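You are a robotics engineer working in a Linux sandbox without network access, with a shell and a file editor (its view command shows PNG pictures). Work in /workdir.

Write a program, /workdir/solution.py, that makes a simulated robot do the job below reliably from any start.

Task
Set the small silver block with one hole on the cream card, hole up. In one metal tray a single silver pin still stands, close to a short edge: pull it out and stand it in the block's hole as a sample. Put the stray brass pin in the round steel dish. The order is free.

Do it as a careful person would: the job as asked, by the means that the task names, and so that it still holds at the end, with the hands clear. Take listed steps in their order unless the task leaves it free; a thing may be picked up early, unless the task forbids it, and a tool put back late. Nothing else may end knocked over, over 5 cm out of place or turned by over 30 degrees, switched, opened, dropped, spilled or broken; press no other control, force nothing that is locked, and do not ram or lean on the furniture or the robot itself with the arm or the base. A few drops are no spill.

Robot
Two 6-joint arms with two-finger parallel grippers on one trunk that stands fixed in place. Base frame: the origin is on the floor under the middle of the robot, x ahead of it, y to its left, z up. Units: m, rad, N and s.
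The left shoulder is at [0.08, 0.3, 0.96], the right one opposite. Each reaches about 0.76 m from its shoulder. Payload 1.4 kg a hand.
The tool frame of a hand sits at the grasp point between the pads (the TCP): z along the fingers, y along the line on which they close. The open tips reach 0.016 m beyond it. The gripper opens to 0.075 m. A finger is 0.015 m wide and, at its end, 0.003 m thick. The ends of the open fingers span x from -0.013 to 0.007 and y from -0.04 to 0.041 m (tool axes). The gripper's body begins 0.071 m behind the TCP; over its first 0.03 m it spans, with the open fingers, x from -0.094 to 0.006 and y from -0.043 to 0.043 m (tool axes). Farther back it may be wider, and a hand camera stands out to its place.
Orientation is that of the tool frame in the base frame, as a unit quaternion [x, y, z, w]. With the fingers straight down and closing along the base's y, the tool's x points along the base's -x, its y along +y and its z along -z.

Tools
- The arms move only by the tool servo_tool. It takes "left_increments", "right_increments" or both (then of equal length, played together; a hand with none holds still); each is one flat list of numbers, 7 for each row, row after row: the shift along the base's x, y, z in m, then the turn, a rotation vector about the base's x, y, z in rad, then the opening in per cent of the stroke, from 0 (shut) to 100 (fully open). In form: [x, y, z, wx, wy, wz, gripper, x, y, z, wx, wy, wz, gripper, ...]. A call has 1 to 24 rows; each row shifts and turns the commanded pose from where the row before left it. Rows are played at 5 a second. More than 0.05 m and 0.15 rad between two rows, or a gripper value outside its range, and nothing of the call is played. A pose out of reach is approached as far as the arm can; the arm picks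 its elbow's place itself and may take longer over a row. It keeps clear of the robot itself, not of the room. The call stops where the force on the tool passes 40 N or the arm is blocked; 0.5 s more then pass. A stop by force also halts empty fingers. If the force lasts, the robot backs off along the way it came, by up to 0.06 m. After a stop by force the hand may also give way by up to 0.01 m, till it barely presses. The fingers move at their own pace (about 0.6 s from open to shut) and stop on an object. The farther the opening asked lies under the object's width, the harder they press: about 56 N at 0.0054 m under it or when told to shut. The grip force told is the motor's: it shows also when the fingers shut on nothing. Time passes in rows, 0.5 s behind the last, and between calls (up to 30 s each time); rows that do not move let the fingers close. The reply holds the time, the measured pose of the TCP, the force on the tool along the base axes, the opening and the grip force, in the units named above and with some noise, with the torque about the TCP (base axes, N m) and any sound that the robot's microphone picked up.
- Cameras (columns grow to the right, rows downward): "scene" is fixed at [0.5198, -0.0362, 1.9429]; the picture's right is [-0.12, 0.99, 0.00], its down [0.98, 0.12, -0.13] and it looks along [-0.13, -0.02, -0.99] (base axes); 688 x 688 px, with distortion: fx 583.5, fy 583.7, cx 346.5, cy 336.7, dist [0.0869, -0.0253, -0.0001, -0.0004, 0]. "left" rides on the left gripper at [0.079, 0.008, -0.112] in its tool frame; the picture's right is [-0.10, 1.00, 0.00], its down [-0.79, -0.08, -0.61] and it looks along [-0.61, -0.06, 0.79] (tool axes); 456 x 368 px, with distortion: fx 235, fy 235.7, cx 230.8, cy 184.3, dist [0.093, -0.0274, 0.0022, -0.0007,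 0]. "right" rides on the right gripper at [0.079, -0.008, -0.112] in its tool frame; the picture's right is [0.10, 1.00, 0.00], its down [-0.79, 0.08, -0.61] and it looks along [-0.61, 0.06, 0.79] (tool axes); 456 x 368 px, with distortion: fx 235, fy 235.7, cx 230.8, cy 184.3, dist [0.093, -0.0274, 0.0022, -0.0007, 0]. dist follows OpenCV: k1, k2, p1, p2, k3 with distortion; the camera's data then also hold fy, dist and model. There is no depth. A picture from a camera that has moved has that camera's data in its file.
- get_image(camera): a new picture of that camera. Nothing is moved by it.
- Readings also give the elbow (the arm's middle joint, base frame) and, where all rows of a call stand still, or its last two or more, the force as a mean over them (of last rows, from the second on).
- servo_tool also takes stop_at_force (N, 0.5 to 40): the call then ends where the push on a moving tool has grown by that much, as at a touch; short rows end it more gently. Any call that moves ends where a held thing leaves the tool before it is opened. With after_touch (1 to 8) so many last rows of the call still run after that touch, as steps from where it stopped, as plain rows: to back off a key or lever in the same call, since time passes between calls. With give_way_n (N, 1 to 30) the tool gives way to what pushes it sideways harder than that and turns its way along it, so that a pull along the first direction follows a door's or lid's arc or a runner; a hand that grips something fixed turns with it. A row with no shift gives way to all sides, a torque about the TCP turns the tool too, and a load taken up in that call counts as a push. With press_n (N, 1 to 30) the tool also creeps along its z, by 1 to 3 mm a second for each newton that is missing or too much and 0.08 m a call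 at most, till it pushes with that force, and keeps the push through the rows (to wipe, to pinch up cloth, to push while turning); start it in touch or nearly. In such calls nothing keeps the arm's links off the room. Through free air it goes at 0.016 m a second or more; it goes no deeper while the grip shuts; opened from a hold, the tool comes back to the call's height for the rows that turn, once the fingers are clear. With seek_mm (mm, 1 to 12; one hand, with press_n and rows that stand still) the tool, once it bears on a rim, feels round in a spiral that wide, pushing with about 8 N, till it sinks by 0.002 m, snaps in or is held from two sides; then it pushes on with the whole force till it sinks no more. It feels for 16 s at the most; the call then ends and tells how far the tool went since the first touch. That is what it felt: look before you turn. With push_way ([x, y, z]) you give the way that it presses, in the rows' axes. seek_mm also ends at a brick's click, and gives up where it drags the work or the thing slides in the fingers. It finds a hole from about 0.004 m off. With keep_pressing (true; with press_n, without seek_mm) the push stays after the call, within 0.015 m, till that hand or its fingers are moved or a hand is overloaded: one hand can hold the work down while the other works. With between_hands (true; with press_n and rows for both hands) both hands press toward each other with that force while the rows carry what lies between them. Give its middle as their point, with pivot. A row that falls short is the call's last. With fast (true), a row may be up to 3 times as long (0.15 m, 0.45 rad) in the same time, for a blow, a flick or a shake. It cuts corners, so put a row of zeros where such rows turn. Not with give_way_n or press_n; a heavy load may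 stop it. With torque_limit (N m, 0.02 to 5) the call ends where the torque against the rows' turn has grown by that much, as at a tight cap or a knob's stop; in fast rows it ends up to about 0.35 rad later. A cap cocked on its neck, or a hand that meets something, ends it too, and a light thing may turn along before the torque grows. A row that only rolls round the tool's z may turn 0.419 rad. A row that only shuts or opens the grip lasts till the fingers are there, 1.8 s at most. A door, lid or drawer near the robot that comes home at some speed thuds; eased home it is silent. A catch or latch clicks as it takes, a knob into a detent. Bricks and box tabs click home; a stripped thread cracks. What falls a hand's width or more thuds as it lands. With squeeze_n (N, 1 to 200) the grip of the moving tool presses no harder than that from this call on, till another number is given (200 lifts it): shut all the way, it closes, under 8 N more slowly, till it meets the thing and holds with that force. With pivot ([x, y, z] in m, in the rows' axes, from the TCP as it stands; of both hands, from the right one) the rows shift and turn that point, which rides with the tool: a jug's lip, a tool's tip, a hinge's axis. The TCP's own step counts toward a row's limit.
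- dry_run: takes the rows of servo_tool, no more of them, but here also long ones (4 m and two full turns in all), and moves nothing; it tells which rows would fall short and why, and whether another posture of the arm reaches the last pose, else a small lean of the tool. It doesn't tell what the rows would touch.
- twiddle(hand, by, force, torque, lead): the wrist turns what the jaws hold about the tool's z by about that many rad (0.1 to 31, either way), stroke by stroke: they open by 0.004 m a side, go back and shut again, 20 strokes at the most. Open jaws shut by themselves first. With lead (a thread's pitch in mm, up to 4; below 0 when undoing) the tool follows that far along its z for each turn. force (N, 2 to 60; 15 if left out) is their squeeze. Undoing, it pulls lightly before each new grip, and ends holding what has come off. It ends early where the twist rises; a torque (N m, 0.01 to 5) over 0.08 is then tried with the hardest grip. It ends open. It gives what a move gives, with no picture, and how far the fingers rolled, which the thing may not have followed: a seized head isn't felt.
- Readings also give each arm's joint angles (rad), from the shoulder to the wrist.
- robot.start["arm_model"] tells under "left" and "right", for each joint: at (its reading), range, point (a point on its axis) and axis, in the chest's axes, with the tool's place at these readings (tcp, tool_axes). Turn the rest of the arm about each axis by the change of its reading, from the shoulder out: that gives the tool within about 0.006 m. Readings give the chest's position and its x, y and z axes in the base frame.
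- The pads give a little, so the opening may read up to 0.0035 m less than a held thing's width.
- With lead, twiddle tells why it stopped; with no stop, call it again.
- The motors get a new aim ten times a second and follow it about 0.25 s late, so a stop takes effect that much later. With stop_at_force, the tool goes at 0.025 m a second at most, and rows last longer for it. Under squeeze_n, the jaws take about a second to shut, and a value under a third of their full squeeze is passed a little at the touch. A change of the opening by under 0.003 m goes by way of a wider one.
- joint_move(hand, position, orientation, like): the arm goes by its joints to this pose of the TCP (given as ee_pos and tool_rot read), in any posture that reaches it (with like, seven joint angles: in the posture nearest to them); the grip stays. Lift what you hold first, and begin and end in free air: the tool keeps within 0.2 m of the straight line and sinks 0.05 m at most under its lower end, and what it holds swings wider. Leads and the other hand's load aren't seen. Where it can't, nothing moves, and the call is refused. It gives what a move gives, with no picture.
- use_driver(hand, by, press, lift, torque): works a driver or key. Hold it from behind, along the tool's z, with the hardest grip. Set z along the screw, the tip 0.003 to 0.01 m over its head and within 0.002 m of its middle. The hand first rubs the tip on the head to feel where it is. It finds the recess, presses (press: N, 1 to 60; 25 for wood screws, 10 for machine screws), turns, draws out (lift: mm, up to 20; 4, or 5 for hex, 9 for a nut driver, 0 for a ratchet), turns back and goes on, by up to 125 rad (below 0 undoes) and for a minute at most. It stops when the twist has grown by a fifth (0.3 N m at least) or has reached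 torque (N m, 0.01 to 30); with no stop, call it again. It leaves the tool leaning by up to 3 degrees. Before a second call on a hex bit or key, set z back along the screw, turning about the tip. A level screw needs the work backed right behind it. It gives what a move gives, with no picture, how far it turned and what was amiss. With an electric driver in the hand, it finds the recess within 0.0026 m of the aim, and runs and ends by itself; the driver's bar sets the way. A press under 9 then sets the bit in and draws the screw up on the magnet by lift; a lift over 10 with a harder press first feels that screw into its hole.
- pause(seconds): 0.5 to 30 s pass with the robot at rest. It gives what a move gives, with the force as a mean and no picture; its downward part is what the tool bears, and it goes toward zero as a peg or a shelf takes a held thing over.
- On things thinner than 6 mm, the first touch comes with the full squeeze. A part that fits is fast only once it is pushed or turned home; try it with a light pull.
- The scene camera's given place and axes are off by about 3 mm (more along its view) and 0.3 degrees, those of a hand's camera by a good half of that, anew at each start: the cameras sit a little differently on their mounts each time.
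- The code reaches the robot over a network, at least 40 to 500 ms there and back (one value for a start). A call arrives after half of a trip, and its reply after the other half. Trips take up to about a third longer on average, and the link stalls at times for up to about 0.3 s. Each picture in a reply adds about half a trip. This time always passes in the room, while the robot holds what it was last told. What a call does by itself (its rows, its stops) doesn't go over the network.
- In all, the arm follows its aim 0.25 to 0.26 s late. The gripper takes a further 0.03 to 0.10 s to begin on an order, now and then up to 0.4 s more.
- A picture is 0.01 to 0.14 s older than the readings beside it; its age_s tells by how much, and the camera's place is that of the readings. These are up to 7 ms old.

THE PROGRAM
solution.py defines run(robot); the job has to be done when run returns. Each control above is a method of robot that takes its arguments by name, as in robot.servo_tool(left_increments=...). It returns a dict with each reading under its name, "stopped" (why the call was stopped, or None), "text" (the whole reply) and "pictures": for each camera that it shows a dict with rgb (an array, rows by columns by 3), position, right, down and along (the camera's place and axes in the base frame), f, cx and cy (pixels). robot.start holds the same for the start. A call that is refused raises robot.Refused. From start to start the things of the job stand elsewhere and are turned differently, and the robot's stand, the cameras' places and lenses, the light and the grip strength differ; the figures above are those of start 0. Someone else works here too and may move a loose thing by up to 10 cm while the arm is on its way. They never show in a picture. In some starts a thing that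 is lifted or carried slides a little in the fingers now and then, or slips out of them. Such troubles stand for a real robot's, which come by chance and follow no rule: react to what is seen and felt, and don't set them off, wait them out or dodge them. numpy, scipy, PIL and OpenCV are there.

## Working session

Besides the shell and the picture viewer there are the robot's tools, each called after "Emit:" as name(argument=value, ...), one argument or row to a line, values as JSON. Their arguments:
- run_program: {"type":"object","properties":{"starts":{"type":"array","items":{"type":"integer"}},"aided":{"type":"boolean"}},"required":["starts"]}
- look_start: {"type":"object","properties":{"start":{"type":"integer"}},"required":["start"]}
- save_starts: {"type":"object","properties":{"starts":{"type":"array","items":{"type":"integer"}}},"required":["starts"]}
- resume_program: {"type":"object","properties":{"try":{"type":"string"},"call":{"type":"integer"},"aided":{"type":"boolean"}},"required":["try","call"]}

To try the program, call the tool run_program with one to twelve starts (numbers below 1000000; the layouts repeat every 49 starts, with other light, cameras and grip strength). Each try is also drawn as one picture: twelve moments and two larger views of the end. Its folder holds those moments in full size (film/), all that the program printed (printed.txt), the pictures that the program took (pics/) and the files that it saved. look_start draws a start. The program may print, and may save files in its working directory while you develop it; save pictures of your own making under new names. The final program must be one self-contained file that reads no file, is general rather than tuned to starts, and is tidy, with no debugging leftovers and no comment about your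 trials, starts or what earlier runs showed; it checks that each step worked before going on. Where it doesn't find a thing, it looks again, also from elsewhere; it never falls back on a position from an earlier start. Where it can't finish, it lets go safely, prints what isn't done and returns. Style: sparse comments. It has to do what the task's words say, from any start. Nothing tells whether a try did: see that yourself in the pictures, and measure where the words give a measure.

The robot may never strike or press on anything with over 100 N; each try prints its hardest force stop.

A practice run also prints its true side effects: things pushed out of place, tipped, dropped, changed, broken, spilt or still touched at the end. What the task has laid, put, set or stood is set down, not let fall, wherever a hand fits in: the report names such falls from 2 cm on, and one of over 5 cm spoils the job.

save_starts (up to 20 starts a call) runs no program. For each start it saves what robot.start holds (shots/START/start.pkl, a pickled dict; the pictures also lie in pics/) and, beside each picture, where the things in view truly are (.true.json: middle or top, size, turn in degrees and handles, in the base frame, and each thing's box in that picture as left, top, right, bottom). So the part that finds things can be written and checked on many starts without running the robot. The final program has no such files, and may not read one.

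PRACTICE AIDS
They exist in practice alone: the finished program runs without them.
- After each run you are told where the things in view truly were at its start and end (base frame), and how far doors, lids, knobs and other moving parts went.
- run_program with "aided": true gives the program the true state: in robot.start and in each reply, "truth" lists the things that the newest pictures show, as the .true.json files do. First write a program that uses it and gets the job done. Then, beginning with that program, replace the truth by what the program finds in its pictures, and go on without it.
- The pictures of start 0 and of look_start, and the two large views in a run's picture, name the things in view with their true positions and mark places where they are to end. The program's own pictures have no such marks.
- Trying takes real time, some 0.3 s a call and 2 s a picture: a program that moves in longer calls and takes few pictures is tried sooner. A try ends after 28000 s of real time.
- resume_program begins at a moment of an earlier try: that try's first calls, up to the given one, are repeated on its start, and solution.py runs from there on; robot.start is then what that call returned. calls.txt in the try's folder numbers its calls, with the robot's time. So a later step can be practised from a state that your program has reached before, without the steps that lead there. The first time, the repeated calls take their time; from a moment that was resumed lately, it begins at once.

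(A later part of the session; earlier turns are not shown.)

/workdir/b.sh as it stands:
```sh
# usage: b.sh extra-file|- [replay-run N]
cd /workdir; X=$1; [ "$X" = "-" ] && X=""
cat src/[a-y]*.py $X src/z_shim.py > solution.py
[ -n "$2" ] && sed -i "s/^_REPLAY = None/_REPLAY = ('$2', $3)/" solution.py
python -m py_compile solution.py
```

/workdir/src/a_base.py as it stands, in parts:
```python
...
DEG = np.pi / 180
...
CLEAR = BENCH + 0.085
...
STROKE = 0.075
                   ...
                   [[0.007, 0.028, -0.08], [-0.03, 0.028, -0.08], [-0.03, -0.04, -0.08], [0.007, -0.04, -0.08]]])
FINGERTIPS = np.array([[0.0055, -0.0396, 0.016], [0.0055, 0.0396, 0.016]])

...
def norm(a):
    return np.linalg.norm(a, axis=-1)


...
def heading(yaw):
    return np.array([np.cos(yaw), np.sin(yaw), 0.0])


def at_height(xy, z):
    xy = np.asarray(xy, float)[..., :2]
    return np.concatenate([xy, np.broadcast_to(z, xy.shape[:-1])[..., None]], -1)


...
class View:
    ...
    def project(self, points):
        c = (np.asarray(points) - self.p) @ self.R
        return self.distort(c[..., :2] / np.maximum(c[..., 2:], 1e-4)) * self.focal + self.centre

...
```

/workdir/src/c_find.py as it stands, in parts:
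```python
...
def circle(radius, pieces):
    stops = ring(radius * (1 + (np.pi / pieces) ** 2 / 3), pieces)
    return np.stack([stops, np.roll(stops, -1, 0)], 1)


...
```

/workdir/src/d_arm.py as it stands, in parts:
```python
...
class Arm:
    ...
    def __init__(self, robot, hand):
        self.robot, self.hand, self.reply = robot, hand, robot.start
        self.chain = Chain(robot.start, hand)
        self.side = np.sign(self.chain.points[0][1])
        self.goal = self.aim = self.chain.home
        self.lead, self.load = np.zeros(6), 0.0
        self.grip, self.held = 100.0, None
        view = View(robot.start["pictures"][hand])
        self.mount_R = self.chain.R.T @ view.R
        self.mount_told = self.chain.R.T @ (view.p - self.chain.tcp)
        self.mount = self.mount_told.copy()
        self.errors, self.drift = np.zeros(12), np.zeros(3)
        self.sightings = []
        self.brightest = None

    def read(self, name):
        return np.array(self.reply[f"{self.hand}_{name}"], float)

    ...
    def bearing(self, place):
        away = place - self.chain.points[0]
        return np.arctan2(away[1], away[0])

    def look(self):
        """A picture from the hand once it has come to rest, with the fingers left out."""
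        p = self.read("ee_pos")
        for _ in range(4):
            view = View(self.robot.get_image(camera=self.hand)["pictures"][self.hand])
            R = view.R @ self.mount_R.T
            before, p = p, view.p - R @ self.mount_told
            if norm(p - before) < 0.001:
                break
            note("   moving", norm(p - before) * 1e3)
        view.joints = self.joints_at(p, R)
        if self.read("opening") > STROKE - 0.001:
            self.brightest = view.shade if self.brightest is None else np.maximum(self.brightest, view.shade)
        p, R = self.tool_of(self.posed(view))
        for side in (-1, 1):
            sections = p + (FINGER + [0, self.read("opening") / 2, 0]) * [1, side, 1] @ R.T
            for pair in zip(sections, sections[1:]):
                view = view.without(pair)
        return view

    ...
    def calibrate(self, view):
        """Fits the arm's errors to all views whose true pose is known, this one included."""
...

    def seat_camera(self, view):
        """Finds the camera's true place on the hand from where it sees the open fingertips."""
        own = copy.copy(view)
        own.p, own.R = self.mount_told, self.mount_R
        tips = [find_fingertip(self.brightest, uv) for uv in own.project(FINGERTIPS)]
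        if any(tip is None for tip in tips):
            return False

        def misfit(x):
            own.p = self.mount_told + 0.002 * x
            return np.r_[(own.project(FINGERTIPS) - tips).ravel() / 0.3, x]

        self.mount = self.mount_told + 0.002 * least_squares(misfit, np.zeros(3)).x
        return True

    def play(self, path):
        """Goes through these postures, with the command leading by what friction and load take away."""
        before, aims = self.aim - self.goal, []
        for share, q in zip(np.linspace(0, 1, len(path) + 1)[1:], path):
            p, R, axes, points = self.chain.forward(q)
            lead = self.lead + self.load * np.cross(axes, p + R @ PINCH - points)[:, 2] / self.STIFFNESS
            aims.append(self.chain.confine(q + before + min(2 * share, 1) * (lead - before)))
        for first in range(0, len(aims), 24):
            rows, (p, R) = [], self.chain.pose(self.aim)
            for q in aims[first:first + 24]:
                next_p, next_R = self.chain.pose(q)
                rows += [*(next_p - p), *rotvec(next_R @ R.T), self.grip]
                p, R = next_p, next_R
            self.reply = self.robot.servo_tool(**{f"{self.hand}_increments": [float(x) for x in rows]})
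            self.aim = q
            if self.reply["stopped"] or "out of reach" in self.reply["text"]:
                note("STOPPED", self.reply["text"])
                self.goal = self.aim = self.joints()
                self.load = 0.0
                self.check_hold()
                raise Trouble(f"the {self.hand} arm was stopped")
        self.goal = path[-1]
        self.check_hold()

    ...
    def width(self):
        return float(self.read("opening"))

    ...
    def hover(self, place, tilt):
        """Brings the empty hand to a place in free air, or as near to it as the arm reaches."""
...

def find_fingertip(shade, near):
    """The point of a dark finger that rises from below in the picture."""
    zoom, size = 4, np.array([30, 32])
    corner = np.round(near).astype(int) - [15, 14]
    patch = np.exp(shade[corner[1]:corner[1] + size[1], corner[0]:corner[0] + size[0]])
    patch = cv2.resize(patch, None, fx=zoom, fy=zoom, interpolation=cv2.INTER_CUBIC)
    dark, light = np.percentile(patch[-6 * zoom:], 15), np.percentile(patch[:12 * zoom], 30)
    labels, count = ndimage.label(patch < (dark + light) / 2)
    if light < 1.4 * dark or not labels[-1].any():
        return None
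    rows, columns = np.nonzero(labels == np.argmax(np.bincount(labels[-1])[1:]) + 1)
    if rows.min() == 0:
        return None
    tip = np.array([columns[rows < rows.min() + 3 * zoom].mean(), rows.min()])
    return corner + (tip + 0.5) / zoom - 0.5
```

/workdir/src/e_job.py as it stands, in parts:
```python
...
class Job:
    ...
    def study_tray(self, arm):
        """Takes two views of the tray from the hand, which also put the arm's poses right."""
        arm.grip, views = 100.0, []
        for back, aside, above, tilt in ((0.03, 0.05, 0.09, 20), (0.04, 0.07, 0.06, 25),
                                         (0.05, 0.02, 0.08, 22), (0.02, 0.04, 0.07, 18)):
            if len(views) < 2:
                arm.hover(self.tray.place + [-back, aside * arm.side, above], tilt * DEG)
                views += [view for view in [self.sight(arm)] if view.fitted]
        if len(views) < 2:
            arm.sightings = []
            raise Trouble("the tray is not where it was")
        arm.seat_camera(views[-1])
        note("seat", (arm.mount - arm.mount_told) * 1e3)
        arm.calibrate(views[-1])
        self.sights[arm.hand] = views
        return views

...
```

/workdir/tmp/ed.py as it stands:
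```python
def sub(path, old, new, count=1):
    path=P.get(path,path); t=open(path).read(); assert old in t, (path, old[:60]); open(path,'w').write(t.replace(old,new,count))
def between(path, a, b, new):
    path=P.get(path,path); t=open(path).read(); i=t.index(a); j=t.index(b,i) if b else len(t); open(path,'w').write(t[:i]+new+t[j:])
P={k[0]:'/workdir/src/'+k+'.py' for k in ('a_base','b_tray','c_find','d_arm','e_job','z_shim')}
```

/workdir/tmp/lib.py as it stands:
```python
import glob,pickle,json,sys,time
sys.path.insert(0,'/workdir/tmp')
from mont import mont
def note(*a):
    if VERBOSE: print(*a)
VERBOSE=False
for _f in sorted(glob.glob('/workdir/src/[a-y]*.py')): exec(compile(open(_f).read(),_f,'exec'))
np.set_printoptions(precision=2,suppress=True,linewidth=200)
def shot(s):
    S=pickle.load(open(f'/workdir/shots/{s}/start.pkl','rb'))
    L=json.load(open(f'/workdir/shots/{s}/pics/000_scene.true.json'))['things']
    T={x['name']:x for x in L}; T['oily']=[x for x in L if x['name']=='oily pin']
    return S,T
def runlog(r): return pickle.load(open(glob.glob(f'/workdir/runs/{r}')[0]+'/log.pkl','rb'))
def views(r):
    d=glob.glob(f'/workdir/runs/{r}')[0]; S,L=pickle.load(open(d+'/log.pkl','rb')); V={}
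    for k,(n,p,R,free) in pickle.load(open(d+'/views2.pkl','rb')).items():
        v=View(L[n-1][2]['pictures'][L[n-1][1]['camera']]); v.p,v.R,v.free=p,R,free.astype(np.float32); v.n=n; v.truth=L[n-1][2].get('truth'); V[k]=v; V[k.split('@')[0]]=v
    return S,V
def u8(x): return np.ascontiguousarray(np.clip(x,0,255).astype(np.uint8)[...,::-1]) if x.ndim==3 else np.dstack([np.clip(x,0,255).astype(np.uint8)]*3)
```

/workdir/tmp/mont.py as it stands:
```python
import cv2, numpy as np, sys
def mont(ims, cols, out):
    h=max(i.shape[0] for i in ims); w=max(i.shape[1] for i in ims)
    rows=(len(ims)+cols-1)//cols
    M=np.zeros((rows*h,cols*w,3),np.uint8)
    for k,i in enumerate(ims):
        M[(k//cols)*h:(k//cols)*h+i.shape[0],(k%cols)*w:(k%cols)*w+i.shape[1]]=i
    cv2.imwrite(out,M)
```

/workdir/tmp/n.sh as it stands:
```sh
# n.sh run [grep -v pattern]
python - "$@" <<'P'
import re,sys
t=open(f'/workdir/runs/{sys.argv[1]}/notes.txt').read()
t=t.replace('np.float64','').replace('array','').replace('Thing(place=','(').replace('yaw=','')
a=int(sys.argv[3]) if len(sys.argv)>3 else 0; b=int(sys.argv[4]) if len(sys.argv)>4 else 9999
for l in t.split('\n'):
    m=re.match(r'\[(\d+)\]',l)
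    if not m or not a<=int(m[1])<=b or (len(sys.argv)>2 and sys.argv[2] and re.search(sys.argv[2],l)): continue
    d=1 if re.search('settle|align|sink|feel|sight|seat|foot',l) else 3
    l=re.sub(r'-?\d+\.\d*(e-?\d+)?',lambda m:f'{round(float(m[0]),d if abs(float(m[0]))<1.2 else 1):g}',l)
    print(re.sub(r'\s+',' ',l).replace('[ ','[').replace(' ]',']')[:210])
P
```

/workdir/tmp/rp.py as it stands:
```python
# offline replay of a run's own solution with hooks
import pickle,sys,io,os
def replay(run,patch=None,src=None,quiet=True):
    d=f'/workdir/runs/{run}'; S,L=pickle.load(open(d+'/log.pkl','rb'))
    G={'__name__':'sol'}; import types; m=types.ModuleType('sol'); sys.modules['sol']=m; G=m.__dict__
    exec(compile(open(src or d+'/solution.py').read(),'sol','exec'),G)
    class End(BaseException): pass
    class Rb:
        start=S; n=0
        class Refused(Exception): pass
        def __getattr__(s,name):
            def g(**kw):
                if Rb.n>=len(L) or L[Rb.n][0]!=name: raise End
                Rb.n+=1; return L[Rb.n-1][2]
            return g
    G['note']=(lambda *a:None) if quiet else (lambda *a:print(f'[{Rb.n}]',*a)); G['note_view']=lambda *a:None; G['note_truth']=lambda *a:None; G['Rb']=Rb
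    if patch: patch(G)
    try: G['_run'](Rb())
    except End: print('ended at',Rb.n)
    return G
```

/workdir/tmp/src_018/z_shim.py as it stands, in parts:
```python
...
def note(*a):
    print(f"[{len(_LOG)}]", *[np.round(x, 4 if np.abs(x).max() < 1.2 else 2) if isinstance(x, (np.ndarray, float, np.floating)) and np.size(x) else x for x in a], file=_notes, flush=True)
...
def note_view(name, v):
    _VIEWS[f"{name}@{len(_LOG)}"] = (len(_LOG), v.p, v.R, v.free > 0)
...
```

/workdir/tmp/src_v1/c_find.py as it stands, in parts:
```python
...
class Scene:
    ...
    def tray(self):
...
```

Emit:
run_program(
  starts=[107,111,112,113,114,115,116,118,119,120,121,122],
)

```text
start 107: the program ran to its end; ended at 241 s after 131 calls; force stops 0; side effects: none; picture: runs/019_start107/film.png
truly, at the start (base frame, m): sample stand middle [0.608, -0.38, 0.912], turned -47.0 degrees; route card middle [0.611, -0.227, 0.9], turned -158.0 degrees; marked pin middle [0.515, -0.105, 0.923], turned -131.0 degrees; sample stand hole top [0.608, -0.38, 0.904], turned -47.0 degrees; brass pin middle [0.53, -0.001, 0.922], turned 0.0 degrees; steel dish middle [0.561, 0.153, 0.918], turned 69.0 degrees; oily pin middle [0.548, 0.158, 0.907], turned 161.0 degrees; oily pin middle [0.575, 0.147, 0.907], turned 156.0 degrees; outfeed pin tray middle [0.55, -0.031, 0.909], turned -90.0 degrees; vee block middle [0.69, 0.499, 0.914], turned -90.0 degrees
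truly, at the end (base frame, m): sample stand middle [0.614, -0.227, 0.912], turned 22.0 degrees; route card middle [0.611, -0.227, 0.9], turned -158.0 degrees; marked pin middle [0.614, -0.227, 0.924], turned -92.0 degrees; sample stand hole top [0.614, -0.227, 0.904], turned 22.0 degrees; brass pin middle [0.562, 0.153, 0.907], turned 156.0 degrees; steel dish middle [0.561, 0.153, 0.918], turned 69.0 degrees

start 111: the program ran to its end; ended at 229 s after 121 calls; force stops 0; side effects: none; picture: runs/019_start111/film.png
truly, at the start (base frame, m): sample stand middle [0.53, -0.149, 0.912], turned 30.0 degrees; route card middle [0.436, -0.159, 0.9], turned 2.0 degrees; marked pin middle [0.515, -0.065, 0.923], turned -131.0 degrees; sample stand hole top [0.53, -0.149, 0.904], turned 30.0 degrees; brass pin middle [0.53, 0.039, 0.922], turned 0.0 degrees; steel dish middle [0.659, 0.254, 0.918], turned -163.0 degrees; oily pin middle [0.655, 0.268, 0.907], turned -76.0 degrees; oily pin middle [0.663, 0.241, 0.907], turned -70.0 degrees; outfeed pin tray middle [0.55, 0.009, 0.909], turned -90.0 degrees
truly, at the end (base frame, m): sample stand middle [0.436, -0.162, 0.912], turned 2.0 degrees; route card middle [0.436, -0.159, 0.9], turned 2.0 degrees; marked pin middle [0.436, -0.162, 0.924], turned -168.0 degrees; sample stand hole top [0.436, -0.162, 0.904], turned 2.0 degrees; brass pin middle [0.663, 0.256, 0.907], turned 109.0 degrees; steel dish middle [0.659, 0.254, 0.918], turned -163.0 degrees

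start 112: the program ran to its end; ended at 232 s after 129 calls; force stops 0; side effects: none; picture: runs/019_start112/film.png
truly, at the start (base frame, m): sample stand middle [0.417, -0.235, 0.912], turned -42.0 degrees; route card middle [0.683, -0.21, 0.9], turned 59.0 degrees; marked pin middle [0.515, -0.061, 0.923], turned -131.0 degrees; sample stand hole top [0.417, -0.235, 0.904], turned -42.0 degrees; brass pin middle [0.53, 0.043, 0.922], turned 0.0 degrees; steel dish middle [0.614, 0.266, 0.918], turned -175.0 degrees; oily pin middle [0.613, 0.281, 0.907], turned -88.0 degrees; oily pin middle [0.615, 0.252, 0.907], turned -82.0 degrees; outfeed pin tray middle [0.55, 0.013, 0.909], turned -90.0 degrees
truly, at the end (base frame, m): sample stand middle [0.683, -0.204, 0.912], turned 9.0 degrees; route card middle [0.683, -0.21, 0.9], turned 59.0 degrees; marked pin middle [0.682, -0.204, 0.924], turned -96.0 degrees; sample stand hole top [0.683, -0.204, 0.904], turned 9.0 degrees; brass pin middle [0.611, 0.265, 0.907], turned 94.0 degrees; steel dish middle [0.614, 0.266, 0.918], turned -175.0 degrees

start 113: the program ran to its end; ended at 252 s after 125 calls; force stops 0; side effects: none; picture: runs/019_start113/film.png
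truly, at the start (base frame, m): sample stand middle [0.368, -0.099, 0.912], turned 46.0 degrees; route card middle [0.627, -0.058, 0.9], turned -55.0 degrees; marked pin middle [0.494, 0.046, 0.923], turned -131.0 degrees; sample stand hole top [0.368, -0.099, 0.904], turned 46.0 degrees; brass pin middle [0.509, 0.15, 0.922], turned 0.0 degrees; steel dish middle [0.547, 0.319, 0.918], turned 153.0 degrees; oily pin middle [0.541, 0.306, 0.907], turned -114.0 degrees; oily pin middle [0.554, 0.332, 0.907], turned -120.0 degrees; outfeed pin tray middle [0.529, 0.12, 0.909], turned -90.0 degrees
truly, at the end (base frame, m): sample stand middle [0.626, -0.058, 0.912], turned 113.0 degrees; route card middle [0.627, -0.058, 0.9], turned -55.0 degrees; marked pin middle [0.626, -0.059, 0.924], turned -69.0 degrees; sample stand hole top [0.626, -0.058, 0.904], turned 113.0 degrees; brass pin middle [0.545, 0.319, 0.907], turned 57.0 degrees; steel dish middle [0.547, 0.319, 0.918], turned 153.0 degrees; oily pin middle [0.554, 0.332, 0.907], turned -120.0 degrees; oily pin middle [0.541, 0.306, 0.907], turned -114.0 degrees

start 114: the program ran to its end; ended at 1100 s after 750 calls; force stops 0; side effects: none; picture: runs/019_start114/film.png
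truly, at the start (base frame, m): sample stand middle [0.6, -0.364, 0.912], turned -106.0 degrees; route card middle [0.573, -0.133, 0.9], turned -177.0 degrees; sample stand hole top [0.6, -0.364, 0.904], turned -106.0 degrees; brass pin middle [0.634, 0.05, 0.922], turned 0.0 degrees; steel dish middle [0.613, 0.329, 0.918], turned 112.0 degrees; oily pin middle [0.6, 0.324, 0.907], turned -155.0 degrees; oily pin middle [0.627, 0.335, 0.907], turned -161.0 degrees; outfeed pin tray middle [0.654, 0.02, 0.909], turned -90.0 degrees
truly, at the end (base frame, m): sample stand middle [0.599, -0.364, 0.912], turned -106.0 degrees; route card middle [0.573, -0.133, 0.9], turned -177.0 degrees; marked pin middle [0.606, -0.364, 0.944], turned -167.0 degrees; sample stand hole top [0.599, -0.364, 0.904], turned -106.0 degrees; brass pin middle [0.612, 0.33, 0.907], turned 18.0 degrees; steel dish middle [0.613, 0.329, 0.918], turned 112.0 degrees
Trouble: the silver pin did not go into the hole.
Trouble: the silver pin did not go into the hole.
Trouble: the block is not to be seen.
Trouble: the block is not to be seen.
Trouble: the block is not to be seen.
Trouble: the block or the card is not to be seen.
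Trouble: the block or the card is not to be seen.
Trouble: the block or the card is not to be seen.
Trouble: the block or the card is not to be seen.
Trouble: the block or the card is not to be seen.
Not done: the silver pin does not stand in the block.
Not done: the block is not on the card.

start 115: the program ran to its end; ended at 218 s after 119 calls; force stops 0; side effects: none; picture: runs/019_start115/film.png
truly, at the start (base frame, m): sample stand middle [0.418, -0.292, 0.912], turned 70.0 degrees; route card middle [0.531, -0.397, 0.9], turned 27.0 degrees; marked pin middle [0.515, -0.192, 0.923], turned -131.0 degrees; sample stand hole top [0.418, -0.292, 0.904], turned 70.0 degrees; brass pin middle [0.53, -0.088, 0.922], turned 0.0 degrees; steel dish middle [0.672, 0.119, 0.918], turned 91.0 degrees; oily pin middle [0.658, 0.119, 0.907], turned -176.0 degrees; vee block middle [0.69, 0.412, 0.914], turned -90.0 degrees; oily pin middle [0.687, 0.119, 0.907], turned 178.0 degrees; aluminium tag middle [0.675, 0.512, 0.901], turned -93.0 degrees
truly, at the end (base frame, m): sample stand middle [0.533, -0.395, 0.912], turned 26.0 degrees; route card middle [0.531, -0.397, 0.9], turned 27.0 degrees; marked pin middle [0.533, -0.395, 0.924], turned 173.0 degrees; sample stand hole top [0.533, -0.395, 0.904], turned 26.0 degrees; brass pin middle [0.671, 0.12, 0.907], turned 0.0 degrees; steel dish middle [0.672, 0.119, 0.918], turned 91.0 degrees

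start 116: the program ran to its end; ended at 231 s after 132 calls; force stops 0; side effects: none; picture: runs/019_start116/film.png
truly, at the start (base frame, m): sample stand middle [0.514, -0.275, 0.912], turned 75.0 degrees; route card middle [0.497, -0.1, 0.9], turned 141.0 degrees; marked pin middle [0.515, -0.004, 0.923], turned -131.0 degrees; sample stand hole top [0.514, -0.275, 0.904], turned 75.0 degrees; brass pin middle [0.53, 0.1, 0.922], turned 0.0 degrees; steel dish middle [0.539, 0.276, 0.918], turned 53.0 degrees; oily pin middle [0.528, 0.284, 0.907], turned 146.0 degrees; oily pin middle [0.551, 0.267, 0.907], turned 140.0 degrees; outfeed pin tray middle [0.55, 0.07, 0.909], turned -90.0 degrees
truly, at the end (base frame, m): sample stand middle [0.497, -0.103, 0.912], turned -40.0 degrees; route card middle [0.497, -0.1, 0.9], turned 141.0 degrees; marked pin middle [0.497, -0.103, 0.924], turned 85.0 degrees; sample stand hole top [0.497, -0.103, 0.904], turned -40.0 degrees; brass pin middle [0.544, 0.277, 0.907], turned 145.0 degrees; steel dish middle [0.541, 0.276, 0.918], turned 55.0 degrees; oily pin middle [0.532, 0.282, 0.907], turned 148.0 degrees

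start 118: the program ran to its end; ended at 211 s after 125 calls; force stops 0; side effects: none; picture: runs/019_start118/film.png
truly, at the start (base frame, m): sample stand middle [0.415, -0.284, 0.912], turned 167.0 degrees; route card middle [0.608, -0.168, 0.9], turned -143.0 degrees; sample stand hole top [0.415, -0.284, 0.904], turned 167.0 degrees; brass pin middle [0.53, 0.127, 0.922], turned 0.0 degrees; steel dish middle [0.636, 0.353, 0.918], turned 148.0 degrees; outfeed pin tray middle [0.55, 0.097, 0.909], turned -90.0 degrees; oily pin middle [0.628, 0.341, 0.907], turned -119.0 degrees; oily pin middle [0.644, 0.366, 0.907], turned -125.0 degrees
truly, at the end (base frame, m): sample stand middle [0.606, -0.17, 0.912], turned -143.0 degrees; route card middle [0.608, -0.168, 0.9], turned -143.0 degrees; sample stand hole top [0.606, -0.17, 0.904], turned -143.0 degrees; brass pin middle [0.64, 0.352, 0.907], turned 71.0 degrees; steel dish middle [0.636, 0.353, 0.918], turned 148.0 degrees
truly, parts that move: start button slides from 0 (shut) to 4 (open) mm: -0 at the start, -0 to -0 on the way, -0 at the end

start 119: the program ran to its end; ended at 249 s after 129 calls; force stops 0; side effects: none; picture: runs/019_start119/film.png
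truly, at the start (base frame, m): sample stand middle [0.448, -0.266, 0.912], turned -17.0 degrees; route card middle [0.462, -0.057, 0.9], turned 169.0 degrees; marked pin middle [0.455, 0.046, 0.923], turned -131.0 degrees; sample stand hole top [0.448, -0.266, 0.904], turned -17.0 degrees; brass pin middle [0.47, 0.15, 0.922], turned 0.0 degrees; steel dish middle [0.546, 0.351, 0.918], turned 69.0 degrees; oily pin middle [0.533, 0.356, 0.907], turned 162.0 degrees; outfeed pin tray middle [0.49, 0.12, 0.909], turned -90.0 degrees; oily pin middle [0.56, 0.346, 0.907], turned 156.0 degrees
truly, at the end (base frame, m): sample stand middle [0.463, -0.059, 0.912], turned -11.0 degrees; route card middle [0.462, -0.057, 0.9], turned 169.0 degrees; marked pin middle [0.463, -0.058, 0.924], turned -161.0 degrees; sample stand hole top [0.463, -0.059, 0.904], turned -11.0 degrees; brass pin middle [0.546, 0.352, 0.907], turned -24.0 degrees; steel dish middle [0.546, 0.351, 0.918], turned 69.0 degrees; oily pin middle [0.533, 0.356, 0.907], turned 162.0 degrees; oily pin middle [0.56, 0.346, 0.907], turned 156.0 degrees

start 120: the program ran to its end; ended at 223 s after 115 calls; force stops 0; side effects: none; picture: runs/019_start120/film.png
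truly, at the start (base frame, m): sample stand middle [0.536, -0.191, 0.912], turned -24.0 degrees; route card middle [0.428, -0.148, 0.9], turned 118.0 degrees; marked pin middle [0.466, -0.004, 0.923], turned -131.0 degrees; sample stand hole top [0.536, -0.191, 0.904], turned -24.0 degrees; brass pin middle [0.481, 0.1, 0.922], turned 0.0 degrees; steel dish middle [0.51, 0.272, 0.918], turned 171.0 degrees; oily pin middle [0.508, 0.258, 0.907], turned -96.0 degrees; oily pin middle [0.512, 0.287, 0.907], turned -102.0 degrees; outfeed pin tray middle [0.501, 0.07, 0.909], turned -90.0 degrees
truly, at the end (base frame, m): sample stand middle [0.428, -0.15, 0.912], turned -63.0 degrees; route card middle [0.428, -0.148, 0.9], turned 118.0 degrees; marked pin middle [0.428, -0.15, 0.924], turned 168.0 degrees; sample stand hole top [0.428, -0.15, 0.904], turned -63.0 degrees; brass pin middle [0.51, 0.271, 0.907], turned -104.0 degrees; steel dish middle [0.511, 0.273, 0.918], turned 170.0 degrees; oily pin middle [0.514, 0.287, 0.907], turned -103.0 degrees; oily pin middle [0.509, 0.259, 0.907], turned -97.0 degrees

start 121: the program ran to its end; ended at 240 s after 133 calls; force stops 0; side effects: none; picture: runs/019_start121/film.png
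truly, at the start (base frame, m): sample stand middle [0.501, -0.299, 0.912], turned 52.0 degrees; route card middle [0.648, -0.223, 0.9], turned -47.0 degrees; marked pin middle [0.565, -0.004, 0.923], turned -131.0 degrees; sample stand hole top [0.501, -0.299, 0.904], turned 52.0 degrees; brass pin middle [0.58, 0.1, 0.922], turned 0.0 degrees; steel dish middle [0.65, 0.255, 0.918], turned 13.0 degrees; oily pin middle [0.647, 0.269, 0.907], turned 106.0 degrees; oily pin middle [0.653, 0.24, 0.907], turned 100.0 degrees; outfeed pin tray middle [0.6, 0.07, 0.909], turned -90.0 degrees
truly, at the end (base frame, m): sample stand middle [0.648, -0.228, 0.912], turned 7.0 degrees; route card middle [0.648, -0.223, 0.9], turned -47.0 degrees; marked pin middle [0.648, -0.227, 0.924], turned 154.0 degrees; sample stand hole top [0.648, -0.228, 0.904], turned 7.0 degrees; brass pin middle [0.659, 0.257, 0.907], turned 85.0 degrees; steel dish middle [0.65, 0.255, 0.918], turned 13.0 degrees
truly, parts that move: start button slides from 0 (shut) to 4 (open) mm: -0 at the start, -0 to -0 on the way, -0 at the end

start 122: the program ran to its end; ended at 254 s after 134 calls; force stops 0; side effects: none; picture: runs/019_start122/film.png
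truly, at the start (base frame, m): sample stand middle [0.518, -0.223, 0.912], turned -119.0 degrees; route card middle [0.667, -0.313, 0.9], turned -150.0 degrees; marked pin middle [0.615, -0.132, 0.923], turned -131.0 degrees; sample stand hole top [0.518, -0.223, 0.904], turned -119.0 degrees; brass pin middle [0.63, -0.028, 0.922], turned 0.0 degrees; steel dish middle [0.589, 0.185, 0.918], turned -70.0 degrees; oily pin middle [0.575, 0.18, 0.907], turned 17.0 degrees; oily pin middle [0.602, 0.19, 0.907], turned 23.0 degrees; outfeed pin tray middle [0.65, -0.058, 0.909], turned -90.0 degrees; vee block middle [0.79, 0.472, 0.914], turned -90.0 degrees
truly, at the end (base frame, m): sample stand middle [0.667, -0.311, 0.912], turned 180.0 degrees; route card middle [0.667, -0.313, 0.9], turned -150.0 degrees; marked pin middle [0.666, -0.31, 0.924], turned 162.0 degrees; sample stand hole top [0.667, -0.311, 0.904], turned 180.0 degrees; brass pin middle [0.584, 0.195, 0.907], turned -162.0 degrees; steel dish middle [0.587, 0.196, 0.918], turned -72.0 degrees
Trouble: the pin is not where it was.
```

```bash
cd /workdir && python tmp/sum.py 019 | cut -c1-900; grep -c moving runs/019*/notes.txt | tr '\n' ' '; grep leaning runs/019*/notes.txt | cut -c9-70 | tr '\n' ' '
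```

```text
start107 pin 0,1; dish 0,2; pin 0.21/0.07; tilt 42; tray 0,0; feel n=4 from 9.2,-0.2 to 9.3,-0.4,0.6 show 4.6 seat ; feel n=11 from 8.7,-0.3 to -3.8,-0.4,-1.3 show 0.0 seat -2 -6 -10 -15 -20; block 2,-2
start111 pin -0,4; dish -1,5; pin 0.21/0.09; tilt 34; tray 0,0; feel n=13 from 10.9,0.1 to -2.1,0.5,-2.6 show 0.0 seat -3 -13 -18; block 0,2
start112 pin 0,-2; dish 4,2; pin 0.21/0.06; tilt 28; tray 0,0; feel n=12 from 9.1,-0.6 to -1.8,-0.2,-0.9 show 0.0 seat -5 -14 -20; block -3,-1
start113 pin 1,1; dish -1,4; pin 0.12/0.06; tilt 34; tray 0,0; feel n=9 from 4.1,-0.1 to -0.3,-0.0,0.3 show 2.6 seat ; feel n=2 from -0.5,-0.2 to -3.1,-0.2,-0.8 show 0.0 seat -3 -8 -15 -20; block -0,-0
start114 pin 0,0; dish -2,-1; pin 0.12/0.06; tilt 48; tray 0,0; feel n=7 from 2.9,0.6 to 2.4,0.2,-1.6 show 2.6 seat -1 -2 -2 -2; feel n=14 from 6.4,0.6 to -1.3,-0.1,-0.8 show 0.0 seat -1 -1 -1 -1; feel n=9 from 2.8,-0.1 to -1.8,0.2,-0.4 show 0.0 seat -0 -0 -0 -1; feel n=15 from 6.2,0.2 to -2.4,-0.1,-0.4 show 0.0 seat -1 -1 -1 -1; [227] TROUBLE the silver pin did not go into the hole; tilt 38; feel n=11 from 1.6,0.1 to -2.3,0.6,0.0 show 0.0 seat 0 -0 0 -0; feel n=12 from 7.1,0.1 to -1.1,-0.2,-0.3 show 0.2 seat -0 -0 -1 -1; feel n=9 from 6.0,0.3 to -0.5,-0.8,-0.5 show 0.0 seat -0 -1 -1 -1; feel n=13 from 11.9,-0.4 to -0.7,0.1,-0.7 show 0.0 seat -0 -1 -1 -1; [438] TROUBLE the silver pin did not go into the hole; [442] survey .x...; [443] survey .x...; [446] survey .x...; [449] survey .x...; [455] survey .x...; [457] survey .x...; [459] survey .x...; [461] survey .x...; [468] survey .x...; [
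start115 pin 2,-0; dish 3,2; pin 0.19/0.08; tilt 28; tray 0,0; feel n=11 from 9.5,0.1 to -1.8,0.2,-1.1 show 0.0 seat -2 -4 -10 -14 -18; block -0,4
start116 pin 0,0; dish 0,-0; pin 0.21/0.07; tilt 30; tray 0,0; feel n=12 from 5.4,-0.5 to -3.2,-0.0,-1.8 show 0.0 seat -4 -12 -20; block -0,0
start118 pin -1,1; dish 3,5; pin 0.19/0.07; tilt 32; tray 0,0; feel n=11 from 8.1,-0.6 to -3.9,0.2,-1.0 show 0.0 seat -4 -12 -19; block -5,0
start119 pin 0,0; dish -0,1; pin 0.19/0.08; tilt 28; tray 0,0; feel n=10 from 5.1,-0.4 to -1.7,-0.3,-1.6 show 0.0 seat -4 -11 -17 -20; block 0,-1
start120 pin 1,0; dish 2,3; pin 0.20/0.07; tilt 34; tray 0,0; feel n=10 from 5.3,-0.4 to -1.9,-0.7,-1.1 show 0.0 seat -3 -9 -15 -20; block -1,0
start121 pin -1,1; dish 1,-0; pin 0.18/0.07; tilt 38; tray 0,0; feel n=12 from 6.3,-0.3 to -0.7,0.0,-0.1 show 0.0 seat -5 -13 -20; empty 0.0; block -2,2; empty 0.0
start122 pin NONE; [14] TROUBLE the pin is not where it was; pin NONE; dish -1,11; pin 0.12/0.08; tilt 38; tray 0,0; feel n=8 from 5.6,-0.5 to -2.1,0.1,-1.1 show 0.0 seat -1 -2 -7 -11 -16 -18; block 0,-1; empty 0.0
runs/019_start107/notes.txt:4 runs/019_start111/notes.txt:1 runs/019_start112/notes.txt:0 runs/019_start113/notes.txt:2 runs/019_start114/notes.txt:6 runs/019_start115/notes.txt:0 runs/019_start116/notes.txt:1 runs/019_start118/notes.txt:3 runs/019_start119/notes.txt:2 runs/019_start120/notes.txt:0 runs/019_start121/notes.txt:1 runs/019_start122/notes.txt:2 _start111/notes.txt:[10]    leaning 0.015 _start112/notes.txt:[10]    leaning 0.015 _start116/notes.txt:[111]    leaning 0.015 _start118/notes.txt:[9]    leaning 0.06 
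```

```bash
cd /workdir && sh tmp/n.sh 019_start114 'survey|lying' 30 135 | cut -c1-100
```

```text
[36] sight 253 True [-2.4 -2.5 1.9]
[38] sight 292 True [-1.3 2.5 -0.7]
[38] seat [-3.2 3.9 5.2]
[38] pin? (np.int64(3), np.int64(1)) [0.051 0.057 0.06 0.121] [0.13 0.187 0.02 0.207]
[38] tilt 48
[40] sight 180 False [1.5 0.5 0.6]
[41] settle [-0.5 -1 -0.9]
[42] sight 107 False [-0.7 -0.8 0.2]
[42] confirm tray [0 0 0]
[43] width 4.7
[44] sight 134 False [1 -0 -0.3]
[44] foot [25 0.9 29.8]
[49] settle [0.4 -0.9 5.2]
[50] settle [0.5 -0.8 2.6]
[52] settle [0.5 -0.2 1.4]
[54] sink [0 0.6 24.8] [0.4 -1.1 1.8]
[55] sink [0.7 1.2 24.7] [-0.3 -2 -0.6]
[56] sink [-0.4 0.9 21.2] [0.5 -2.2 0.4]
[57] sink [-0.1 0.1 20.4] [0.4 -1.8 -1.3]
[58] sink [1.2 -0 20.7] [-0.8 -1.8 -4.1]
[59] sink [-0 -0.2 16.4] [-0.1 -1.6 -2.3]
[60] sink [0.8 0.2 15.7] [-0.9 -1.9 -4.1]
[61] sink [2.8 -0.6 15.8] [-3.3 -1.3 -6.7]
[63] feel [2.9 0.6 -0] 4.2 [0.2 -1.1 -2.2]
[65] feel [2.8 0.4 -0.9] 4 [0 -1.4 -1.5]
[67] feel [4.5 0.5 -1.2] 5 [-2 -1.4 -2.3]
[69] feel [4.7 0.5 -1.3] 4.8 [-3.3 -1.3 -2.5]
[71] feel [3.5 0.4 -1.3] 4.2 [-3.7 -1.7 -2.5]
[73] feel [3.1 0.2 -1.3] 3.6 [-4.2 -1.9 -2.5]
[75] feel [2.4 0.2 -1.6] 2.6 [-4.4 -1.8 -2.3]
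[76] seat [0.7 0.9 -1.3] [-2.7 -1.4 -7.7]
[77] seat [0.8 0.9 -1.6] [-5.9 -1.4 -11.2]
[78] seat [0.8 0.5 -1.6] [-7.7 -1 -15]
[79] seat [0.5 1.1 -1.6] [-7.4 -1.6 -15.1]
[83] settle [-0.5 -0 -5.6]
[84] settle [-0.1 -0.3 -0.4]
[86] settle [-0.1 -0.5 1.9]
[88] sink [-0.6 0.1 21.6] [0.2 -0.8 -1.4]
[89] sink [-0.2 0.1 21.5] [0.1 -0.9 -3.9]
[90] sink [0.3 -0.4 20.3] [-0.4 -0.4 -5.2]
[91] sink [-0.4 0.4 16.8] [0.1 -1 -4.2]
[92] sink [0.2 0.1 16.2] [-0.3 -0.9 -6.1]
[93] sink [1.7 0.1 16] [-1.9 -1 -8.4]
[94] sink [3.4 0.4 15.9] [-4.1 -1.3 -10.7]
[96] feel [6.4 0.6 -0.4] 4 [-0.9 -1.1 -1.2]
[98] feel [6.8 0.6 -0.2] 3.8 [-2.4 -1.2 -2.2]
[100] feel [7.4 0.5 -0.4] 3.8 [-3.2 -1.8 -2.4]
[102] feel [7.3 0.3 -0.4] 3.8 [-4.1 -2 -2.5]
[104] feel [6 0.2 -0.4] 4 [-3.8 -2.1 -2.2]
[106] feel [4.5 0.2 -0.2] 4.2 [-3.9 -1.8 -2.3]
[108] feel [4.6 -0 -0.2] 4.2 [-4.8 -1.7 -2.6]
[110] feel [4.9 0 -0.4] 3.8 [-5.4 -1.9 -2.4]
[112] feel [3.5 -0.1 -0.3] 3.8 [-5 -1.9 -2.6]
[114] feel [3.4 -0.2 -0.4] 3.8 [-5.8 -2 -2.6]
[116] feel [2.9 -0.2 -0.5] 5 [-5.6 -1.7 -2.6]
[118] feel [0.7 -0.3 -0.7] 3.2 [-4.9 -1.5 -2.5]
[120] feel [-0.4 0.3 -0.5] 2.2 [-4.9 -1.6 -2.6]
[122] feel [-1.3 -0.1 -0.8] 0 [-5 -1.5 -2.7]
[123] seat [-3.3 0.5 -0.7] [-2.4 -1.2 -7.3]
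[124] seat [-3.2 0.6 -0.7] [-5.9 -1.1 -11.3]
[125] seat [-3.2 0.1 -0.9] [-7.6 -0.6 -14.8]
[126] seat [-3.2 0.1 -0.8] [-7.8 -0.8 -15.1]
[130] settle [-0.1 -0.4 -2.5]
[132] settle [-0.4 0.1 -2]
[134] sink [0.2 0.1 26.6] [-0.3 -0.6 -3.1]
[135] sink [0.2 0.1 23.8] [-0.4 -0.7 -2.8]
```

```bash
cd /workdir && grep -h "\] seat" runs/01[579]*/notes.txt | sed 's/.*seat//' | python -c "
import sys,numpy as np
a=np.array([[float(x) for x in l.strip().strip('[]').split()] for l in sys.stdin]); print(len(a),a.mean(0),a.std(0)); print(a[np.argsort(-np.linalg.norm(a,axis=1))[:12]])"
cat > tmp/k7.py <<'E'
from rp import *
import numpy as np,sys,cv2,pickle
run=sys.argv[1]; out=[]
class Stop(BaseException): pass
def patch(G):
    old=G['Arm'].seat_camera; ol=G['Arm'].look
    def look(s):
        v=ol(s); s.__dict__.setdefault('all',[]).append(v.rgb.astype(np.uint8)) if s.width()>0.074 else 0; return v
    def sc(s,view):
        r=old(s,view); own=G['copy'].copy(view); own.p,own.R=s.mount_told,s.mount_R
        if not any(o['hand']==s.hand for o in out):
            out.append(dict(hand=s.hand,run=run,pics=list(s.all),start=s.robot.start['pictures'][s.hand],near=own.project(G['FINGERTIPS']),mount=s.mount-s.mount_told,mount_told=s.mount_told,mount_R=s.mount_R))
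        if len(out)==2: raise Stop
        return r
    G['Arm'].seat_camera=sc; G['Arm'].look=look; G['print']=lambda *a:None
try: replay(run,patch)
except Stop: pass
pickle.dump(out,open(f'seat/{run}.pkl','wb'))
E
cd tmp && mkdir -p seat && ls ../runs | grep -E '^(015|017|019)_' | xargs -P 2 -n 1 python k7.py; cat > k8.py <<'E'
from lib import *
ims=[]
for r in ['019_start114','017_start114']:
    o=pickle.load(open(f'seat/{r}.pkl','rb'))[1]
    br=np.max([np.log(p.mean(2)+12) for p in o['pics']],0).astype(np.float32)
    row=[u8(p) for p in o['pics'][:2]]+[u8(np.exp(br)-12)]
    for uv in o['near']:
        t=find_fingertip(br,uv); print(uv,t)
        if t is not None: cv2.circle(row[-1],tuple(np.round(t).astype(int)),2,(0,0,255),-1)
    ims.append(np.hstack(row))
cv2.imwrite('m.png',np.vstack(ims))
E
python k8.py
```

```text
94 [0.4070383  0.53376064 0.17694149] [1.74575179 1.40458103 1.77583987]
[[-3.46 -4.21  6.85]
 [-3.19  3.85  5.16]
 [-2.58  1.29  3.51]
 [ 2.87  1.49 -3.1 ]
 [-3.26 -1.29  2.52]
 [ 3.24 -0.07 -2.62]
 [ 2.06  0.2  -3.52]
 [-1.93  0.06  3.25]
 [ 0.97  2.85 -2.21]
 [-1.85  0.1   3.11]
 [ 2.35  0.2  -2.71]
 [ 2.43  0.17 -2.52]]
[166.11 145.11] [156.82 143.62]
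[293.56 156.25] [290.55 155.88]
[166.11 145.11] [162.16 144.38]
[293.56 156.25] [290.14 156.12]
```

View /workdir/tmp/m.png

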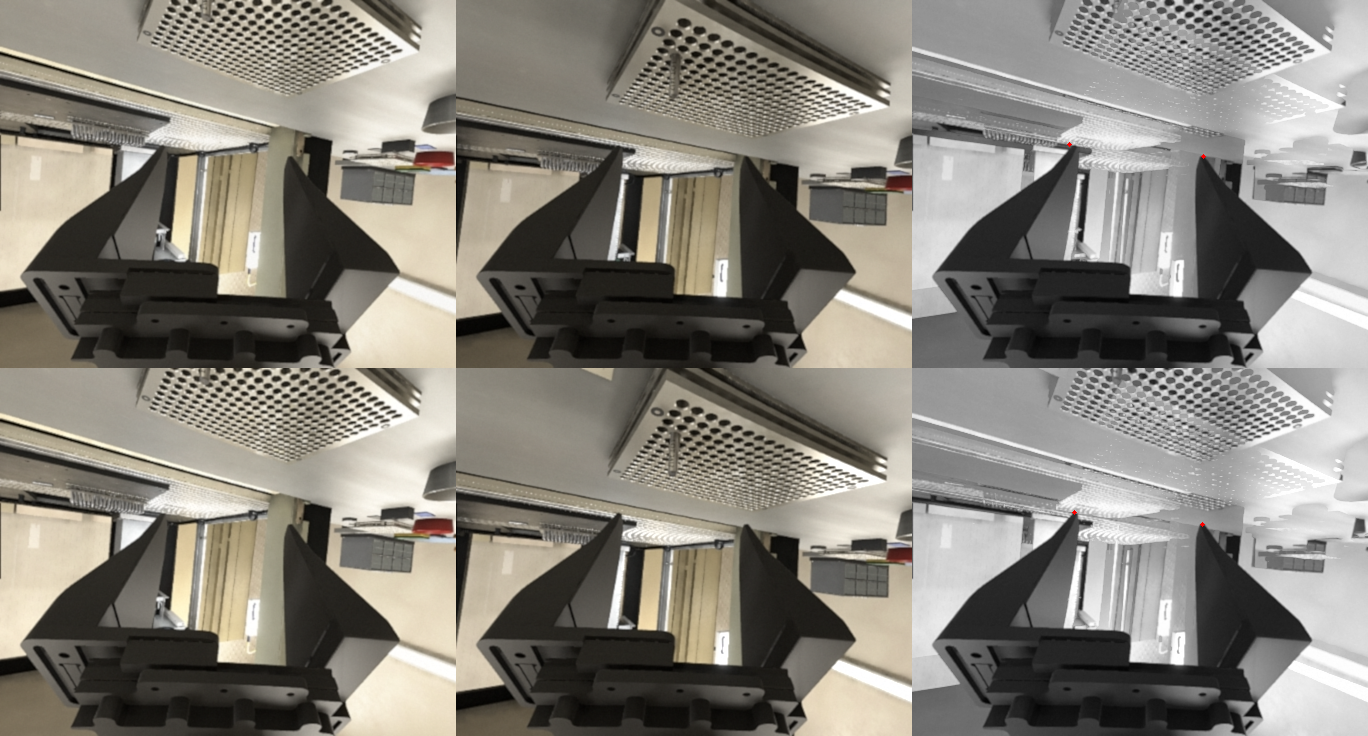

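```bash
cd /workdir/tmp && cat > k9.py <<'E'
from lib import *
rows_=[];ims=[]
for f in sorted(glob.glob('seat/*.pkl')):
  for o in pickle.load(open(f,'rb')):
    shade=np.max([np.log(p.mean(2)+12) for p in o['pics']],0).astype(np.float32)
    for k,near in enumerate(o['near']):
        zoom, size = 4, np.array([30, 32]); corner = np.round(near).astype(int) - [15, 14]
        patch = np.exp(shade[corner[1]:corner[1] + size[1], corner[0]:corner[0] + size[0]])
        patch = cv2.resize(patch, None, fx=zoom, fy=zoom, interpolation=cv2.INTER_CUBIC)
        dark, light = np.percentile(patch[-6 * zoom:], 15), np.percentile(patch[:12 * zoom], 30)
        labels, count = ndimage.label(patch < (dark + light) / 2)
        m=labels == np.argmax(np.bincount(labels[-1])[1:]) + 1; r0=np.nonzero(m)[0].min()
        rows_.append([m[r0+4*d].sum()/4 for d in (2,3,6)]+[light/dark,r0/4])
        im=u8(patch-12); t=find_fingertip(shade,near)
        if t is not None: cv2.circle(im,tuple(np.round((t-corner+.5)*4).astype(int)),2,(0,0,255),-1)
        cv2.putText(im,o['run'][1:3]+o['run'][9:]+o['hand'][0],(0,10),0,.35,(255,0,0)); ims.append(cv2.resize(im,None,fx=.7,fy=.7,interpolation=cv2.INTER_AREA))
a=np.array(rows_); print(np.percentile(a,[0,5,50,95,98,100],axis=0).T)
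ims+=[ims[0]*0]*(-len(ims)%16)
cv2.imwrite('m.png',np.vstack([np.hstack(ims[i:i+16]) for i in range(0,len(ims),16)]))
E
python k9.py
```

```text
[[ 2.    5.5   6.25  8.25 10.5  13.75]
 [ 4.5   6.5   7.    8.82 10.25 18.5 ]
 [ 7.75  9.   10.   11.91 14.09 23.75]
 [ 1.99  2.44  3.26  3.97  4.31  4.83]
 [11.   11.5  14.5  17.32 17.86 18.5 ]]
```

View /workdir/tmp/m.png

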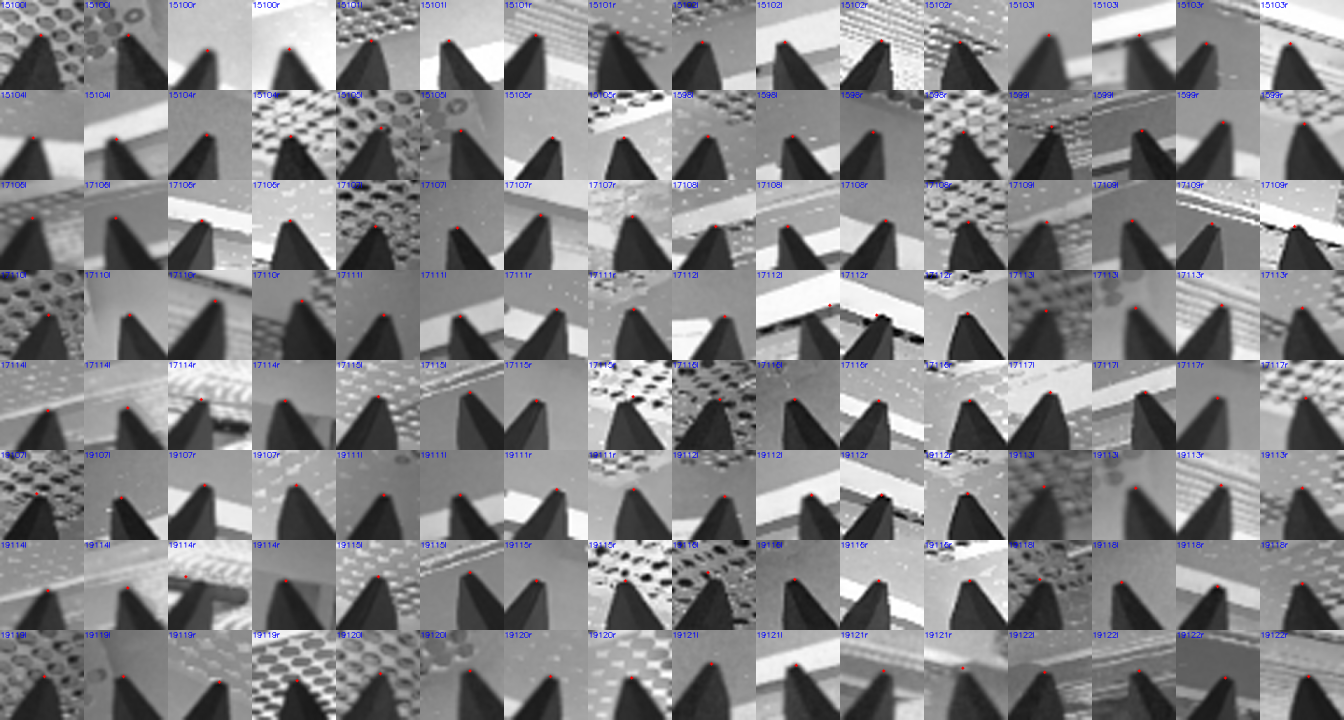

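```bash
cd /workdir && cat > tmp/e33.py <<'E'
from ed import *
sub('d','''        if self.read("opening") > STROKE - 0.001:
            self.brightest = view.shade if self.brightest is None else np.maximum(self.brightest, view.shade)
''','')
sub('d','''        self.sightings = []
        self.brightest = None
''','''        self.sightings, self.seated = [], False
''')
between('d','    def seat_camera(self, view):','    def play(','''    def seat_camera(self):
        """Finds the camera's true place on the hand from where it sees the open fingertips."""
        view = self.look()
        note_view("seat" + self.hand, view)
        view.p, view.R = self.mount_told, self.mount_R
        tips = [find_fingertip(view.shade, uv) for uv in view.project(FINGERTIPS)]

        def misfit(x):
            view.p = self.mount_told + 0.002 * x
            return np.r_[(view.project(FINGERTIPS) - tips).ravel() / 0.3, x]

        self.seated = all(tip is not None for tip in tips)
        if self.seated:
            self.mount = self.mount_told + 0.002 * least_squares(misfit, np.zeros(3)).x
        note("mount", self.seated, (self.mount - self.mount_told) * 1e3)

''')
between('d','def find_fingertip(','    tip = np.array([columns','''def find_fingertip(shade, near):
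    """The point of a dark finger that rises from below in the picture, if the ground behind it is plain."""
    zoom, size = 4, np.array([30, 32])
    corner = np.round(near).astype(int) - [15, 14]
    patch = np.exp(shade[corner[1]:corner[1] + size[1], corner[0]:corner[0] + size[0]])
    patch = cv2.resize(patch, None, fx=zoom, fy=zoom, interpolation=cv2.INTER_CUBIC)
    dark, light = np.percentile(patch[-6 * zoom:], 15), np.percentile(patch[:12 * zoom], 30)
    rows, columns = np.nonzero(patch < (dark + light) / 2)
    if light < 1.4 * dark or not 3 * zoom < np.ptp(columns[rows < rows.min() + 6 * zoom]) < 13 * zoom:
        return None
    if len(np.unique(rows)) < len(patch) - rows.min() or rows.min() == 0:
        return None
''')
between('e','''        arm.grip, views = 100.0, []
''','''        for back, aside, above''','''        arm.grip, views = 100.0, []
        for back, aside in ((0.135, 0.08), (0.12, 0.17), (0.15, 0.02)):
            if not arm.seated:
                bare = self.tray.place + [-back, aside * arm.side, 0.0]
                arm.hover(at_height(bare - 0.075 * heading(arm.bearing(bare)), CLEAR), 16 * DEG)
                arm.seat_camera()
''')
sub('e','''        arm.seat_camera(views[-1])
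        note("seat", (arm.mount - arm.mount_told) * 1e3)
        arm.calibrate(views[-1])
''','')
E
cd tmp && python e33.py && cd .. && sh b.sh - && sh tmp/n.sh 019_start122 'lying|sink' 0 50 | cut -c1-200; cat tmp/show.py
```

```text
[5] survey (([0.658, -0.054, 0.919]), (-0.003)) (([0.526, -0.218, 0.924]), (1.082)) (([0.674, -0.308, 0.9]), (0.514)) (([0.597, 0.188, 0.935]), (0)) (([0.639, -0.024, 0.922]), (-1.6))
[8] sight 295 True [15.7 10.7 -4.2]
[10] moving 1.8
[11] sight 285 True [0.4 0.3 -0.2]
[11] seat [-1.9 0.1 3.1]
[11] grip True 1.3 58
[13] settle [2 -0.8 -1.9]
[14] sight 70 False [9.7 -3.3 0.4]
[14] confirm pin None
[14] TROUBLE the pin is not where it was
[19] survey (([0.658, -0.054, 0.919]), (-0.003)) (([0.526, -0.218, 0.924]), (1.082)) (([0.674, -0.308, 0.9]), (0.514)) (([0.597, 0.188, 0.935]), (0)) (([0.639, -0.024, 0.922]), (-1.6))
[22] sight 282 True [-0.5 0.1 -0.1]
[24] moving 1.117
[25] sight 285 True [-0.5 -2.1 -0]
[25] seat [-1.9 0.1 3.2]
[25] grip True 2.7 60
[27] settle [0.9 -0.3 -3.7]
[28] settle [-0.3 -0.3 1.3]
[29] confirm pin None
[30] settle [-0.2 0.4 0.2]
[36] width 38.8
[40] confirm dish [-1.3 11.3 0]
[41] settle [0.2 0.8 8]
[42] settle [0.4 0.1 4.1]
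[43] settle [0.6 0.4 -0.3]
import sys,pickle,glob; sys.path.insert(0,'/workdir/tmp')
from mont import *
# usage: show.py run first last [cols] [zoom] [x0 y0 x1 y1]
d=glob.glob(f'/workdir/runs/{sys.argv[1]}')[0]; S,L=pickle.load(open(d+'/log.pkl','rb'))
sel=None
if ',' in sys.argv[2]: sel=[int(x) for x in sys.argv[2].split(',') if x]; a,b=0,9999
else: a,b=int(sys.argv[2]),int(sys.argv[3])
cols=int(sys.argv[4]) if len(sys.argv)>4 else 3; z=float(sys.argv[5]) if len(sys.argv)>5 else 1
ims=[]
for i,(n,kw,r) in enumerate(L,1):
    if n=='get_image' and a<=i<=b and (sel is None or i in sel):
        c=kw['camera']; im=r['pictures'][c]['rgb'][...,::-1]
        if c=='scene':
            if sel is None: im=cv2.resize(im,(368,368),interpolation=cv2.INTER_AREA)
        else: im=im[::-1,::-1]
        if len(sys.argv)>6: x0,y0,x1,y1=map(int,sys.argv[6:10]); im=im[y0:y1,x0:x1]
        im=cv2.resize(np.ascontiguousarray(im),None,fx=z,fy=z,interpolation=cv2.INTER_CUBIC if z>=1 else cv2.INTER_AREA)
        cv2.putText(im,f'{i}{c[0]}',(3,16),0,.55,(0,255,255),2); ims.append(im)
mont(ims,cols,'/workdir/tmp/m.png')
```

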